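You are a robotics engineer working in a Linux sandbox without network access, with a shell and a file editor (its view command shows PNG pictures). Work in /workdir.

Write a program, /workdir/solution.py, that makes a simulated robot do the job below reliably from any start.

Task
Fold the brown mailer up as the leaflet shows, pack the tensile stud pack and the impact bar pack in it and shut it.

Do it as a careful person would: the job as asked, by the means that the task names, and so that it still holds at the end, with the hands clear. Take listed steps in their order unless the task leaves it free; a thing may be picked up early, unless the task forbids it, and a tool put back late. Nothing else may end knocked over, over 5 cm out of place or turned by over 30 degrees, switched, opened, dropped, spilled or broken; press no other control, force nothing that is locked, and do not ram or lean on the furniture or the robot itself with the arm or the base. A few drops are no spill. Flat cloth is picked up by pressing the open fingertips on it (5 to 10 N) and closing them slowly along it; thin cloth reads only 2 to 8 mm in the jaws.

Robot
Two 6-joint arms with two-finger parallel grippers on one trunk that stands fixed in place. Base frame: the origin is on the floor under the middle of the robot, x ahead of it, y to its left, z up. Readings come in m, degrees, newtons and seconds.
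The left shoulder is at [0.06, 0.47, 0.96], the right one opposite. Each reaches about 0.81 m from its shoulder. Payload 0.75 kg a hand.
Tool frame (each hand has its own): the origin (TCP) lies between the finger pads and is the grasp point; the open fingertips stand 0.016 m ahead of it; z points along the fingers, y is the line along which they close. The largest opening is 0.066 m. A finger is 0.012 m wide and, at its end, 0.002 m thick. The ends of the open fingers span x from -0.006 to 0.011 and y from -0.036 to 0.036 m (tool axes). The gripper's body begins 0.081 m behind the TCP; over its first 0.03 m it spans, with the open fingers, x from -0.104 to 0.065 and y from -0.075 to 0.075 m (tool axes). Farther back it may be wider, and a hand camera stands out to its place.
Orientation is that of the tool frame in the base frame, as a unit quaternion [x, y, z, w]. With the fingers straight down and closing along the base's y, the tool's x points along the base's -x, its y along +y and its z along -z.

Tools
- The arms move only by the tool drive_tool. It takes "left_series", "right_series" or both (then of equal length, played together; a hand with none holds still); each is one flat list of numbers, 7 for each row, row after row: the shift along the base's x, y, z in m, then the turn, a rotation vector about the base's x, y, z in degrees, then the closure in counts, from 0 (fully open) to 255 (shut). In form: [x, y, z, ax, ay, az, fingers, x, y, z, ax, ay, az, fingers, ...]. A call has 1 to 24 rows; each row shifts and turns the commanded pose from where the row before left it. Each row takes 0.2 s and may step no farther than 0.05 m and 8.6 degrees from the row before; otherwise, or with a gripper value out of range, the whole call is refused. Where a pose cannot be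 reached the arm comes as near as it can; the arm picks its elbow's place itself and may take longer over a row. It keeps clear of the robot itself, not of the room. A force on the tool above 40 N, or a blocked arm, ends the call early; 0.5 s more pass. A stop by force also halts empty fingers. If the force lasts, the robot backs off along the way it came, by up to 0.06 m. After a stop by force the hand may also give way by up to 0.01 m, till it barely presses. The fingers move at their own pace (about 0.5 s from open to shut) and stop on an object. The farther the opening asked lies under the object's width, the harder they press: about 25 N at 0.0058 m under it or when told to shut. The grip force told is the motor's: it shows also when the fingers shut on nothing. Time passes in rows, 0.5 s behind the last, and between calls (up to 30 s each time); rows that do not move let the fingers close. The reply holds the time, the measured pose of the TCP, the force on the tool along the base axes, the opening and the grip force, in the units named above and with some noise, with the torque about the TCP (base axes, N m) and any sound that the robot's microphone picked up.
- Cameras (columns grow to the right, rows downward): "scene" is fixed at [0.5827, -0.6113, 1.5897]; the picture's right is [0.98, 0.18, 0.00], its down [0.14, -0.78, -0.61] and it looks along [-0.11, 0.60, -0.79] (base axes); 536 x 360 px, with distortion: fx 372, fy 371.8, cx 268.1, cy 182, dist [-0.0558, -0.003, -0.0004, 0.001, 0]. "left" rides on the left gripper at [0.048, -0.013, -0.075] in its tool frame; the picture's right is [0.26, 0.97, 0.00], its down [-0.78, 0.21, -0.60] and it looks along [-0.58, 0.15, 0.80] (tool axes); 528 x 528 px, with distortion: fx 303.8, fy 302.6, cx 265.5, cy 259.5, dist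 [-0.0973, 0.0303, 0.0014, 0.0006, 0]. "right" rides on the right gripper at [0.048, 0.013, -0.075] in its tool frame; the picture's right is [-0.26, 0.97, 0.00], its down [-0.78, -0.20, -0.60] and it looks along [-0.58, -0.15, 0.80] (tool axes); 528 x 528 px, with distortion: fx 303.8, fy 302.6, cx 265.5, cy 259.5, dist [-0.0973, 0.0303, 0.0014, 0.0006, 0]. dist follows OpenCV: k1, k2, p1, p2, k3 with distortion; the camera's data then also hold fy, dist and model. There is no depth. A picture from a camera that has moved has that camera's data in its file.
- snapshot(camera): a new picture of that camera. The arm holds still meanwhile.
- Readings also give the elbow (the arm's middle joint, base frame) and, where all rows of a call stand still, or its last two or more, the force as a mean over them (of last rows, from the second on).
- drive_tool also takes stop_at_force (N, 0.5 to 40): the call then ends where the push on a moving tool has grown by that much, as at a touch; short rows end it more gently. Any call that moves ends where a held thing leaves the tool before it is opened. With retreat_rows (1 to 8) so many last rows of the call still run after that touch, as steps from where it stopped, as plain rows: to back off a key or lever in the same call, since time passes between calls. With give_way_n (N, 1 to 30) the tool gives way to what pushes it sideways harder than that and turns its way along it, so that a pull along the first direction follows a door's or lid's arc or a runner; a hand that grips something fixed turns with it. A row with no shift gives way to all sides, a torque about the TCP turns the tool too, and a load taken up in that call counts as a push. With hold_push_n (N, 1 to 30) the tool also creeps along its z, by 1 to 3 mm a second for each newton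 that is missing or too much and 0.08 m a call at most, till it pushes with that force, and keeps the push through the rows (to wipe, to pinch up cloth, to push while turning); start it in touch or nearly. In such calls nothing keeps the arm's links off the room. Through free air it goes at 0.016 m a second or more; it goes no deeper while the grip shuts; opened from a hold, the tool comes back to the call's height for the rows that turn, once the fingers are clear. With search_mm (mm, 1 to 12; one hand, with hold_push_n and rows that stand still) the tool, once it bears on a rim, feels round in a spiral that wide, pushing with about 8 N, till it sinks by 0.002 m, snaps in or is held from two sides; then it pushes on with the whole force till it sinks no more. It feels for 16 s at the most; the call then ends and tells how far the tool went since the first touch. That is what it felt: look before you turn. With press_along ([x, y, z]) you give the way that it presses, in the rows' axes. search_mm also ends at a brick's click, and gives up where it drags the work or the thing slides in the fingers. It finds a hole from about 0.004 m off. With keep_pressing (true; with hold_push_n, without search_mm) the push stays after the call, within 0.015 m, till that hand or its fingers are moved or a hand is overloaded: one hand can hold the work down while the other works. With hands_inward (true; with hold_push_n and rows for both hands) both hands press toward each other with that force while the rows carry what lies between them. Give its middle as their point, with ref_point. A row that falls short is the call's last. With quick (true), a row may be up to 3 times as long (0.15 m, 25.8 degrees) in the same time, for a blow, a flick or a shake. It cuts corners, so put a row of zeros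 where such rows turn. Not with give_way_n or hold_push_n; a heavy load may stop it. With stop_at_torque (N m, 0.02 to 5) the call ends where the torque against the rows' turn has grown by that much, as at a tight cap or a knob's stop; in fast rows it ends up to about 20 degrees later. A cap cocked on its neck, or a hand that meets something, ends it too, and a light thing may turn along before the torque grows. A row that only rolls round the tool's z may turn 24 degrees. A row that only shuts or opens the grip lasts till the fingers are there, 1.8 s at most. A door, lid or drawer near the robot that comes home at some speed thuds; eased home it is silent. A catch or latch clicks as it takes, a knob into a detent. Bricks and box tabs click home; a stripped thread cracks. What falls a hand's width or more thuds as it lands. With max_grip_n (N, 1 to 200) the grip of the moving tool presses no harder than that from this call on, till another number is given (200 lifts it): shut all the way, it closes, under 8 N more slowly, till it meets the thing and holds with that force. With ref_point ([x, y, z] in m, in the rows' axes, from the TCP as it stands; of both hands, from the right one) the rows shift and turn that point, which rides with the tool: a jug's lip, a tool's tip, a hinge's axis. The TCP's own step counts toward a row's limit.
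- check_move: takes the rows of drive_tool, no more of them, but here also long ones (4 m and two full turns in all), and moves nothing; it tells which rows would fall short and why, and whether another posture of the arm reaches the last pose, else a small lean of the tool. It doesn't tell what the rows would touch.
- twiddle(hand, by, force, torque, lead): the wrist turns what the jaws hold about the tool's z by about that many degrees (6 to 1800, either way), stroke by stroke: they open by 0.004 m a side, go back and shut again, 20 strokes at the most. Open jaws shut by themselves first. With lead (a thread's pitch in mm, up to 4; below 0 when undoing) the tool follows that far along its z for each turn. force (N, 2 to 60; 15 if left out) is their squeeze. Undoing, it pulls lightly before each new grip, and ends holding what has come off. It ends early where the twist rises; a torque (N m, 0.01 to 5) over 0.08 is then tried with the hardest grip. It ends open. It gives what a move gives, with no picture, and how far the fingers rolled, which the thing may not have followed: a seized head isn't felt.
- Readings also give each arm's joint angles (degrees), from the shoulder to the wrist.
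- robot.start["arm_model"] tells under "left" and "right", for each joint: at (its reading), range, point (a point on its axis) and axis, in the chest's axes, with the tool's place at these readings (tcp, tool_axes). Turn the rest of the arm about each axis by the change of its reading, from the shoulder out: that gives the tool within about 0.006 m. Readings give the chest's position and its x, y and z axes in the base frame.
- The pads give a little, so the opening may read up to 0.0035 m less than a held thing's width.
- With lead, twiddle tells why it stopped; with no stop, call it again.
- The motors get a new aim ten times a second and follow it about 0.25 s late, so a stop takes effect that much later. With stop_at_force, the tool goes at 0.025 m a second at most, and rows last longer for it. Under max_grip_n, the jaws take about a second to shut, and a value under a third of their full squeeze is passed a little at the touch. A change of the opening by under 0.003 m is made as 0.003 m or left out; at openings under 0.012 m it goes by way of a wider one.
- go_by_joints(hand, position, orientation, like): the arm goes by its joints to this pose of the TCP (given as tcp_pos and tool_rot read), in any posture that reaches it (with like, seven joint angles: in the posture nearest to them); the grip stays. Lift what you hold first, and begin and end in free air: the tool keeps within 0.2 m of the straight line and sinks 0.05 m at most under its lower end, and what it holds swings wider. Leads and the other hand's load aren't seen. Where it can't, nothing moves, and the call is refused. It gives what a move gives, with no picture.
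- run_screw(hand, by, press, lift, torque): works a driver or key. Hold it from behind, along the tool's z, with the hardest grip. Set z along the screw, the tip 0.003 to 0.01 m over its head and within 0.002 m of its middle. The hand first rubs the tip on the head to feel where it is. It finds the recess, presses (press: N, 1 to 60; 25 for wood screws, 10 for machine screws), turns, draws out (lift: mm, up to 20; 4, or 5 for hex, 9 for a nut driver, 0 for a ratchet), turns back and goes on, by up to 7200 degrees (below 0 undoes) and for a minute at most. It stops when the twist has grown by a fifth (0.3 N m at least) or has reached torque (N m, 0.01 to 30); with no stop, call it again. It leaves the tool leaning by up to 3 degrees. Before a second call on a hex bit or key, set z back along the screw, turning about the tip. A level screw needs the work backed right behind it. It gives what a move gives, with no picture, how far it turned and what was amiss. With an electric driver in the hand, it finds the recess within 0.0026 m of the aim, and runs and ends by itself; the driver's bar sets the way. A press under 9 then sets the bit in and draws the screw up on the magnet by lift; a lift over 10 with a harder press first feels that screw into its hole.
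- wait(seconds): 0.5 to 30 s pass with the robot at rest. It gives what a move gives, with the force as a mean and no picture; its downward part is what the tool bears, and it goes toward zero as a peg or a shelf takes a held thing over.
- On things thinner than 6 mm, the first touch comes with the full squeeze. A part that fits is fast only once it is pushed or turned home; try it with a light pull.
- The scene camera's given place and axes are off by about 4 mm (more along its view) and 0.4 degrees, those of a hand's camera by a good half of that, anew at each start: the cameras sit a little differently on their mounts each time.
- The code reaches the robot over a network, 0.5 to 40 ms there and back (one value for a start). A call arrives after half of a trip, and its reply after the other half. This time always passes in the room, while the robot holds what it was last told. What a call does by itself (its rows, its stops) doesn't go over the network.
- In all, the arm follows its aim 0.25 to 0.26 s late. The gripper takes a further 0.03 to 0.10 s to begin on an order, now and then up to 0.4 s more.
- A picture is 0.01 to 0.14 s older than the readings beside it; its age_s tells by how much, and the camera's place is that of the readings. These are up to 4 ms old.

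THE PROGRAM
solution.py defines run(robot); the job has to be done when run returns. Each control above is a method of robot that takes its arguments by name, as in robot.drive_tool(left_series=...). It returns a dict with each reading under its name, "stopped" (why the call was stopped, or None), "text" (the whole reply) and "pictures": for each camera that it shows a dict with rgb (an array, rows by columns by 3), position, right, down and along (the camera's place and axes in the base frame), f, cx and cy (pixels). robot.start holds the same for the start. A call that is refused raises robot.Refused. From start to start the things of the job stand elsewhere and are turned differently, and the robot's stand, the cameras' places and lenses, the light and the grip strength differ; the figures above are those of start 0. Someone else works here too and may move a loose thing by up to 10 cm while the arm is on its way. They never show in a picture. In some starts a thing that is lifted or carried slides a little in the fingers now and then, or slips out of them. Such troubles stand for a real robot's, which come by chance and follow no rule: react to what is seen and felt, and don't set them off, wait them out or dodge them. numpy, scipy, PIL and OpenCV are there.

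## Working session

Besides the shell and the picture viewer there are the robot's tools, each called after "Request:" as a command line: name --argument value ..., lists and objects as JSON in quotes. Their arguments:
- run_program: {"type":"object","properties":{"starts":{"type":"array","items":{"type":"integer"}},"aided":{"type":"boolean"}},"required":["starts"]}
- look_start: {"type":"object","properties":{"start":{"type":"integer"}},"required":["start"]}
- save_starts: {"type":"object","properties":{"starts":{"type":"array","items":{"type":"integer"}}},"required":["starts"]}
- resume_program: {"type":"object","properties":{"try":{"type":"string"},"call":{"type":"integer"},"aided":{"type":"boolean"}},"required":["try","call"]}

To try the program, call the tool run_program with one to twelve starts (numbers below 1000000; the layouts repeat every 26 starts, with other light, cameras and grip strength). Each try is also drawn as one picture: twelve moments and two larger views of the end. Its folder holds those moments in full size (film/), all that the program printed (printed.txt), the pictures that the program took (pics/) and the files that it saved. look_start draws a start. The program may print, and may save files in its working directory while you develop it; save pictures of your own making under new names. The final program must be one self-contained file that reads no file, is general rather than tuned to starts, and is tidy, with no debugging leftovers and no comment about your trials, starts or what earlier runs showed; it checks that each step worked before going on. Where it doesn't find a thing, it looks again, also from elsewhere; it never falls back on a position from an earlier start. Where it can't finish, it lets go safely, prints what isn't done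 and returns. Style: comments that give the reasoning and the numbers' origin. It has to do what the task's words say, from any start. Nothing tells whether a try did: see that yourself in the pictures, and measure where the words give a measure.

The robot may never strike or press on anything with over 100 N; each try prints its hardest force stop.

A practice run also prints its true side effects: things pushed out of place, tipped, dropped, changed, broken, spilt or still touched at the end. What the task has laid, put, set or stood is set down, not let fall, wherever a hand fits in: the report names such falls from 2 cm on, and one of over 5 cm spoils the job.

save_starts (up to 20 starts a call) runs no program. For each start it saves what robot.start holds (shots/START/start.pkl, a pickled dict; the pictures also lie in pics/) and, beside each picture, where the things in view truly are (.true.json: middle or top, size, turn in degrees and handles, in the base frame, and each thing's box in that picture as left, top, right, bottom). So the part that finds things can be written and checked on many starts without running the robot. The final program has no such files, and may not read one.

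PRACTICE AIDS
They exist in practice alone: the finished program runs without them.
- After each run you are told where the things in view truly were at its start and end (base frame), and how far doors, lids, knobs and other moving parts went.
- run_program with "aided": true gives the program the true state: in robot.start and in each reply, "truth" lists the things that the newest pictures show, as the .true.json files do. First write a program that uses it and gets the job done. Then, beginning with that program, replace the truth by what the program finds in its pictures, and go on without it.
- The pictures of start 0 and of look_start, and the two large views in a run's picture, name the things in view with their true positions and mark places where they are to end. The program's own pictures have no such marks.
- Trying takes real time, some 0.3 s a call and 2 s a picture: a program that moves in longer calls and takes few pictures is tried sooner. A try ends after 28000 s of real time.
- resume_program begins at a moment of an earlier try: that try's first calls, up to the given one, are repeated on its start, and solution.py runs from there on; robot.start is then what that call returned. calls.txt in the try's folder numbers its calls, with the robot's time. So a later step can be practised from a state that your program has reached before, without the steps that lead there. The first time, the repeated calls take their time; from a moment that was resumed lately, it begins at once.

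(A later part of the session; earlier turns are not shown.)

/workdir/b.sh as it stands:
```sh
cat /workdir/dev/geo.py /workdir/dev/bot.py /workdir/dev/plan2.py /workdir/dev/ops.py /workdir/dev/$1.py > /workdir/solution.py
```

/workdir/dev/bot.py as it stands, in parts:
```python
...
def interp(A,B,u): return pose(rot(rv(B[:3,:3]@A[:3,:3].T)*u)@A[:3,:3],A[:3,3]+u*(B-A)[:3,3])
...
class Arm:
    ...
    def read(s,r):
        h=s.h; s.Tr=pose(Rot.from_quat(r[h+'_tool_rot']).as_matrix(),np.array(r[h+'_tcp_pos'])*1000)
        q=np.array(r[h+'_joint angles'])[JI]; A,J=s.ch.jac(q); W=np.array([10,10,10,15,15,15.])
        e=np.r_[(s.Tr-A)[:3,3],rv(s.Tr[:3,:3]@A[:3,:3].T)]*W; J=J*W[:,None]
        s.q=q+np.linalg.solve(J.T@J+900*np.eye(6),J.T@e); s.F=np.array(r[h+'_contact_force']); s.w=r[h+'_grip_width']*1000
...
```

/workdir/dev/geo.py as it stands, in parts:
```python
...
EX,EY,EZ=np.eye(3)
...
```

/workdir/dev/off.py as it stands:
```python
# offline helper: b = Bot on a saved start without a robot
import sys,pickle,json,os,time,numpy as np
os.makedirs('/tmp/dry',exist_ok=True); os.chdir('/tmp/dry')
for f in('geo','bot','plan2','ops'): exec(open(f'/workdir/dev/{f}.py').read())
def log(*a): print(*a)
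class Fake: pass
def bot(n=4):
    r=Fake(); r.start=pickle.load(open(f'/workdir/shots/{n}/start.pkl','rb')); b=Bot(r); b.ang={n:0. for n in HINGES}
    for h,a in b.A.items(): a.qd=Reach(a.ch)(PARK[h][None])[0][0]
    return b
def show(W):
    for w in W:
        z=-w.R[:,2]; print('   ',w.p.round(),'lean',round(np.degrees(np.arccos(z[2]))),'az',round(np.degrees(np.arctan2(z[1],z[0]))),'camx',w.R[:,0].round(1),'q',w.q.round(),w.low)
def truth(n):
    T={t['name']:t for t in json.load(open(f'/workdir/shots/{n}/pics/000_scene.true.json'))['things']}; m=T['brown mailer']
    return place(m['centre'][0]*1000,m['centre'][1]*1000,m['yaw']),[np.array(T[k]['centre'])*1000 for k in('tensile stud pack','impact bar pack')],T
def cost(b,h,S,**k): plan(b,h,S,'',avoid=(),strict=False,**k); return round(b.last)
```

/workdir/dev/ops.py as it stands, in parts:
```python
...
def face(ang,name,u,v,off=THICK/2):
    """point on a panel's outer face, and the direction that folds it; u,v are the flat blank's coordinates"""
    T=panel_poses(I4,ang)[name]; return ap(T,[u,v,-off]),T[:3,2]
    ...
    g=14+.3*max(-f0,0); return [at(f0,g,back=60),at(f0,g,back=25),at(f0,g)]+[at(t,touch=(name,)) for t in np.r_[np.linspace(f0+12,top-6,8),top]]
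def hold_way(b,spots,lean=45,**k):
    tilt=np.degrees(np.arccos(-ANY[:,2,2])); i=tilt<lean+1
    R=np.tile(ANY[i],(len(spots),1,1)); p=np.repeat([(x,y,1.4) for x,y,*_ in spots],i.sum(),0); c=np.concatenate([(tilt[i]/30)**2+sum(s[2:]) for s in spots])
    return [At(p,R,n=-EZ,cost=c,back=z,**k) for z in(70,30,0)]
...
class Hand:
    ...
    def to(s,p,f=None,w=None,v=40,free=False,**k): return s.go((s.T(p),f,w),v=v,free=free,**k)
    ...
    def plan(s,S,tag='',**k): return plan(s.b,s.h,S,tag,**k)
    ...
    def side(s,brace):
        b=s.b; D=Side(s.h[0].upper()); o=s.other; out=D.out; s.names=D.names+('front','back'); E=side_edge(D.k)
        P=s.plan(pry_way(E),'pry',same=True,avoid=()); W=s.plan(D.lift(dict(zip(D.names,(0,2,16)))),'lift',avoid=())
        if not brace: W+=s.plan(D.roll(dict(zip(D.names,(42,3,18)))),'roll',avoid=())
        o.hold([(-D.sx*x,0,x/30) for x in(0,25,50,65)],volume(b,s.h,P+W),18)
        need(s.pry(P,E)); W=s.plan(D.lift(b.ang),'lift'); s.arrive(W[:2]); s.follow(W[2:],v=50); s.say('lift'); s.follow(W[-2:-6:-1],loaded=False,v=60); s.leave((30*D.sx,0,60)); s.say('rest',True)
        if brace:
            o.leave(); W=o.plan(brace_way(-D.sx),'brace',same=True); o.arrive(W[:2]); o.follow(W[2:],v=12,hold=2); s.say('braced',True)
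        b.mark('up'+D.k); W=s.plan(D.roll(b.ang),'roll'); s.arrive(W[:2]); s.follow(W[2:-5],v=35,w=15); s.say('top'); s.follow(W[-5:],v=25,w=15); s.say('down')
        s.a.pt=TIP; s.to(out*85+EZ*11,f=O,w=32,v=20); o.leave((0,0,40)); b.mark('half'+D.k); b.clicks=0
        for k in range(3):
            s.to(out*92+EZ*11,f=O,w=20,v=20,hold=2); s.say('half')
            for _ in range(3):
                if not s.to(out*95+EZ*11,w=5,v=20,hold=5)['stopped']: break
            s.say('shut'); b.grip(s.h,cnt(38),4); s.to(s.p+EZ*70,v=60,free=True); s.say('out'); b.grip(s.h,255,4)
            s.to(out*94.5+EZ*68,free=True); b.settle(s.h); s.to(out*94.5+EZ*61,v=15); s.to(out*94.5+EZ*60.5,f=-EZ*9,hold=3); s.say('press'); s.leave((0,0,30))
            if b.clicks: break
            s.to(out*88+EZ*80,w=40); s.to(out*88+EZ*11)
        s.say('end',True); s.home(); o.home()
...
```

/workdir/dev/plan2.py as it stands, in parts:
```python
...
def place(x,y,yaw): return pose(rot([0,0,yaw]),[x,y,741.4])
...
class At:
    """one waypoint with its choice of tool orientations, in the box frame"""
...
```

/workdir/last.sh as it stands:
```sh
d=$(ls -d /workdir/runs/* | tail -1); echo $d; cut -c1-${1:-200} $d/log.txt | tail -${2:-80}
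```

Request:
resume_program --try "070_start4" --call 298 --aided true

```text
start 4: the program ran to its end; ended at 769 s after 51 calls; force stops 0; side effects: none; picture: runs/071_start4/film.png
truly, at the start (base frame, m): brown mailer middle [0.371, 0.027, 0.741], turned -53.0 degrees; tensile stud pack middle [0.647, -0.148, 0.756], turned -17.0 degrees; brown mailer inside top [0.375, 0.029, 0.743], turned -53.0 degrees; impact bar pack middle [0.62, -0.24, 0.756], turned -17.0 degrees; brown mailer left outer wall middle [0.294, 0.129, 0.741], turned to 0.0 degrees (shut 90.0, open 0.0); brown mailer left wall top middle [0.274, 0.155, 0.741], turned to 0.0 degrees (shut 90.0, open 0.0); brown mailer left front ear middle [0.226, 0.07, 0.741], turned to -0.0 degrees (shut 90.0, open 0.0); brown mailer left inner wall middle [0.255, 0.181, 0.741], turned to 0.0 degrees (shut 90.0, open 0.0); brown mailer left back ear middle [0.369, 0.179, 0.741], turned to 0.0 degrees (shut 90.0, open 0.0); brown mailer front wall middle [0.299, -0.028, 0.741], turned to 0.0 degrees (shut 90.0, open 0.0); brown mailer back wall middle [0.444, 0.082, 0.741], turned to -0.0 degrees (shut 90.0, open 0.0); brown mailer left lid wing middle [0.451, 0.223, 0.741], turned to 0.0 degrees (shut 90.0, open 0.0); brown mailer lid middle [0.515, 0.136, 0.741], turned to -0.0 degrees (shut 90.0, open 0.0); brown mailer right outer wall middle [0.449, -0.075, 0.741], turned to 0.0 degrees (shut 90.0, open 0.0); brown mailer right front ear middle [0.374, -0.125, 0.741], turned to -0.0 degrees (shut 90.0, open 0.0); brown mailer right back ear middle [0.517, -0.016, 0.741], turned to 0.0 degrees (shut 90.0, open 0.0)
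truly, at the end (base frame, m): brown mailer middle [0.375, 0.055, 0.741], turned -87.0 degrees; tensile stud pack middle [0.647, -0.148, 0.756], turned -17.0 degrees; brown mailer inside top [0.379, 0.056, 0.743], turned -87.0 degrees; impact bar pack middle [0.62, -0.24, 0.756], turned -17.0 degrees; brown mailer left lid wing middle [0.456, 0.169, 0.856], turned to 1.2 degrees (shut 90.0, open 0.0); brown mailer left wall top middle [0.369, 0.151, 0.801], turned to 80.8 degrees (shut 90.0, open 0.0); brown mailer left outer wall middle [0.369, 0.154, 0.771], turned to 89.6 degrees (shut 90.0, open 0.0); brown mailer left front ear middle [0.335, 0.149, 0.77], turned to 89.5 degrees (shut 90.0, open 0.0); brown mailer left inner wall middle [0.37, 0.147, 0.773], turned to 98.4 degrees (shut 90.0, open 0.0); brown mailer left back ear middle [0.403, 0.152, 0.77], turned to 89.5 degrees (shut 90.0, open 0.0); brown mailer tuck flap middle [0.5, 0.062, 0.931], turned to 0.0 degrees (shut 90.0, open 0.0); brown mailer lid middle [0.462, 0.06, 0.854], turned to -26.2 degrees (shut 90.0, open 0.0); brown mailer right lid wing middle [0.469, -0.048, 0.856], turned to -0.0 degrees (shut 90.0, open 0.0); brown mailer right wall top middle [0.38, -0.04, 0.8], turned to 91.5 degrees (shut 90.0, open 0.0); brown mailer front wall middle [0.313, 0.052, 0.771], turned to 89.3 degrees (shut 90.0, open 0.0); brown mailer right front ear middle [0.345, -0.041, 0.77], turned to 89.5 degrees (shut 90.0, open 0.0)
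truly, parts that move: brown mailer left outer wall turns from 90 (shut) to 0 (open) degrees: 0 at the start, 0 to 90.4 on the way, 89.6 at the end; brown mailer left wall top turns from 90 (shut) to 0 (open) degrees: 0 at the start, -1.1 to 98.2 on the way, 80.8 at the end; brown mailer left front ear turns from 90 (shut) to 0 (open) degrees: -0 at the start, -0 to 91 on the way, 89.5 at the end; brown mailer left inner wall turns from 90 (shut) to 0 (open) degrees: 0 at the start, 0 to 107.7 on the way, 98.4 at the end; brown mailer left back ear turns from 90 (shut) to 0 (open) degrees: 0 at the start, 0 to 90.5 on the way, 89.5 at the end; brown mailer front wall turns from 90 (shut) to 0 (open) degrees: 0 at the start, 0 to 89.3 on the way, 89.3 at the end; brown mailer back wall turns from 90 (shut) to 0 (open) degrees: -0 at the start, -0 to 90.5 on the way, 90.1 at the end; brown mailer left lid wing turns from 90 (shut) to 0 (open) degrees: 0 at the start, 0 to 1.3 on the way, 1.2 at the end
```

```bash
cd /workdir; sh last.sh 230 100
```

```text
/workdir/runs/071_start4
plan pry left 0 {}
plan lift left 2 {}
plan roll left 34 {'wrist': 10, 'body': 6}
plan hold right 21 {'hands': 6, 'body': 1}
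305 hold w=0 r tip [25.3 -0.7  1.7] err [ 0.3 -0.7 -0.7] P [  1.2  -0.7 -16.5] raw 3 18 box [ 0.  0. -1.] -87.0 0
309 top w=66 l tip [-214.9    0.6    1.5] err [0.8 0.6 0.1] P [-0.4 -0.6 -0.8] raw 9 18 box [ 0.  0. -1.] -87.0 0 outerL=-0.0 topL=0.0 innerL=-0.0 front=88.0 back=90.1
314 push w=66 l tip [-220.8   -0.    -1.1] err [-0.1  0.   0.2] P [ 9.4 -0.2 -2.2] raw 9 20 box [ 0.  0. -1.] -87.0 0 outerL=0.0 topL=-0.0 innerL=-0.0 front=88.0 back=90.1
315 pry w=66 l tip [-193.7   -0.3   50.1] err [ 3.1 -0.3  1.4] P [ 1.9 -2.6  1.2] raw 6 16 box [ 0.  0. -1.] -87.0 0 outerL=-0.0 topL=14.2 innerL=44.7 front=88.0 back=90.1
318 pried w=66 l tip [-220.8    0.8  108.1] err [1.2 0.8 0.5] P [-1.  -1.2  1.2] raw 6 16 box [ 0.  0. -1.] -87.0 0 outerL=0.1? topL=-1.1 innerL=17.4 front=88.0 back=90.1
plan lift left 2 {}
323 lift w=0 l tip [-80.1  -0.5  95.4] err [ 0.7 -0.5  0.5] P [ 2.8  1.7 -1. ] raw 8 17 box [ 1. -0. -1.] -87.0 0 outerL=86.4 topL=8.2 innerL=32.1 front=88.0 back=90.1
326 rest w=0 l tip [-211.1    0.6  125.1] err [-0.   0.6  0.5] P [ 1.3  1.9 -0.5] raw 6 18 box [ 1. -1. -1.] -87.0 0 outerL=40.2? topL=1.4 innerL=19.3 front=88.0 back=90.1
MARK upL call 326
plan roll left 52 {'wrist': 10, 'hands': 6, 'body': 6}
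329 top w=34 l tip [-72.4  -0.4  63.9] err [ 0.3 -0.4 -0.7] P [-1.1 -0.7 -0.6] raw 8 17 box [ 1. -1. -1.] -87.0 0 outerL=89.4 topL=51.6 innerL=44.0 front=88.0 back=90.1
330 down w=36 l tip [-65.8   0.2  10.3] err [0.2 0.2 0.3] P [ 2.8  2.4 -5.9] raw 9 16 box [ 1. -1. -1.] -87.0 0 outerL=88.9 topL=98.2 innerL=57.9 front=88.0 back=90.1
MARK halfL call 332
333 half w=20 l tip [-91.9   0.4  12.6] err [0.1 0.4 1.6] P [ 2.6  2.6 -6.2] raw 9 8 box [-4.  0. -1.] -88.0 0 outerL=88.9 topL=81.8 innerL=85.5 front=88.0 back=90.1
334 shut w=8 l tip [-94.9   0.4  12.6] err [0.1 0.4 1.6] P [ 2.   2.  -5.2] raw 8 8 box [-1.  2. -0.] -87.0 0 outerL=89.9 topL=72.5 innerL=107.7 front=87.8 back=90.1
336 out w=38 l tip [-99.   -0.2  81.8] err [-2.6 -0.4 -0.4] P [ 2.3  1.8 -3.7] raw 6 7 box [-2.  1. -1.] -87.0 0 outerL=89.6 topL=77.7 innerL=101.4 front=87.8 back=90.1
  ODD 342 ['heard: click, click']
343 press w=0 l tip [-94.9  -0.7  62.1] err [-0.4 -0.7  1.6] P [  0.5   0.8 -11.7] raw 16 7 box [-1.  2. -1.] -87.0 0 outerL=90.4 topL=80.7 innerL=98.5 front=89.3 back=90.1
345 end w=0 l tip [-95.5   0.9  89.5] err [-1.   0.9 -1. ] P [-0.2 -0.6 -1.1] raw 6 6 box [-1.  2. -1.] -87.0 0 outerL=89.6 topL=80.8 innerL=98.4 front=89.3 back=90.1
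MARK sides call 349
{'outerL': 89.6, 'topL': 80.8, 'fearL': 89.5, 'innerL': 98.4, 'bearL': 89.5, 'front': 89.3, 'back': 90.1, 'wingL': 1.2, 'lid': -26.2, 'outerR': 89.5, 'fearR': 89.5, 'bearR': 89.5, 'innerR': 87.8, 'topR': 91.5, 'wingR': -0.0, 'tuck
```

```bash
cd /workdir
python3 - <<'P'
s=open('dev/ops.py').read()
s=s.replace("def hold_way(","""def wing_way(b,k,top=156,r=41,u=62,give=14,back=-8):
    sx=1 if k=='R' else -1; name='wing'+k; f0=b.ang[name]; l0=b.ang['lid']
    def at(t,gap=0,**k):
        ang={name:t,'lid':l0+(gap==0)*np.interp(t-f0,[0,12,45,90,150],[0,give,give,give*.3,back])}; p,n=face({**b.ang,**ang},name,sx*(87+r),120.6+u)
        return At(p-n*gap,n=n,ang=ang,f=n*2.6*(gap==0),**k)
    return [at(f0,12,back=60),at(f0,12,back=25),at(f0,12)]+[at(t,touch=(name,)) for t in np.r_[np.linspace(f0+12,top-6,9),top]]
def hold_way(""")
s=s.replace("s.to(out*94.5+EZ*60.5,f=-EZ*9,hold=3)","s.to(out*94+EZ*60.5,f=-EZ*12,hold=3)")
open('dev/ops.py','w').write(s)
P
cat > /tmp/t.py <<'P'
exec(open('/workdir/dev/off.py').read())
b=bot(4); b.ang.update({n:90. for n in HINGES if n[:3] in('fro','bac','fea','bea','out','top','inn')}); b.things={}
for lid in(-26,-10):
  for x,y,yaw in((372,55,-87),(340,60,-90),(310,60,-90),(340,100,-90),(340,20,-90)):
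    b.B0=place(x,y,yaw); b.ang['lid']=lid; o=[]
    for h,k in(('right','R'),('left','L')):
        W=plan(b,h,wing_way(b,k),avoid=(),strict=False); o.append((round(b.last),b.low))
        if x==372 and lid==-26 and k=='R': show(W)
    print(lid,x,y,yaw,o)
P
python3 /tmp/t.py
```

```text
    [184. 115. 125.] lean 72 az 9 camx [-0.1 -0.8  0.6] q [17. 49. 78. 78. 76.  5.] {}
    [151. 109. 114.] lean 72 az 9 camx [-0.1 -0.8  0.6] q [21. 51. 76. 80. 73.  5.] {}
    [128. 105. 107.] lean 72 az 9 camx [-0.1 -0.8  0.6] q [23. 53. 75. 82. 71.  5.] {}
    [128.  72. 120.] lean 72 az 9 camx [-0.1 -0.8  0.6] q [25. 46. 85. 84. 69.  1.] {}
    [126.  60. 123.] lean 63 az 10 camx [-0.2 -0.8  0.6] q [27. 41. 88. 76. 63.  8.] {}
    [120.  50. 125.] lean 54 az 0 camx [-0.3 -0.9  0.4] q [31. 33. 96. 73. 48.  7.] {}
    [110.  46. 128.] lean 54 az 0 camx [-0.3 -0.9  0.4] q [33. 33. 96. 73. 47.  8.] {}
    [ 98.  45. 131.] lean 54 az 0 camx [-0.3 -0.9  0.4] q [34. 33. 94. 73. 47. 10.] {}
    [ 84.  49. 132.] lean 54 az 0 camx [-0.3 -0.9  0.4] q [35. 35. 91. 72. 46. 13.] {}
    [ 72.  55. 132.] lean 54 az 0 camx [-0.3 -0.9  0.4] q [36. 37. 87. 70. 46. 15.] {}
    [ 62.  65. 129.] lean 54 az 0 camx [-0.3 -0.9  0.4] q [37. 39. 83. 69. 46. 17.] {}
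    [ 54.  76. 124.] lean 54 az 0 camx [-0.3 -0.9  0.4] q [37. 42. 79. 68. 47. 19.] {}
    [ 52.  78. 122.] lean 54 az 0 camx [-0.3 -0.9  0.4] q [37. 43. 78. 67. 47. 20.] {}
-26 372 55 -87 [(2, {}), (2, {})]
-26 340 60 -90 [(3, {}), (3, {})]
-26 310 60 -90 [(3, {}), (2, {})]
-26 340 100 -90 [(2, {}), (2, {})]
-26 340 20 -90 [(2, {}), (2, {})]
-10 372 55 -87 [(2, {}), (4, {})]
-10 340 60 -90 [(4, {}), (2, {})]
-10 310 60 -90 [(2, {}), (3, {})]
-10 340 100 -90 [(2, {}), (2, {})]
-10 340 20 -90 [(3, {}), (3, {})]
```

```bash
cd /workdir; ls; ls dev
```

```text
b.sh
crop.sh
dev
last.sh
mont.py
pics
runs
shots
solution.py
start0
view
bot.py
cal1.py
cal2.py
col.py
dry.py
e1.py
e10.py
e11.py
e12.py
e13.py
e14.py
e15.py
e16.py
e17.py
e18.py
e19.py
e2.py
e20.py
e21.py
e22.py
e23.py
e24.py
e25.py
e26.py
e3.py
e30.py
e31.py
e32.py
e33.py
e34.py
e35.py
e36.py
e37.py
e38.py
e39.py
e4.py
e5.py
e6.py
e7.py
e8.py
e9.py
geo.py
handview.py
id1.py
id2.py
id3.py
id4.py
id5.py
lib0.py
maps.py
maps2.py
off.py
ops.py
outline.py
plan.py
plan2.py
prim.py
util.py
```

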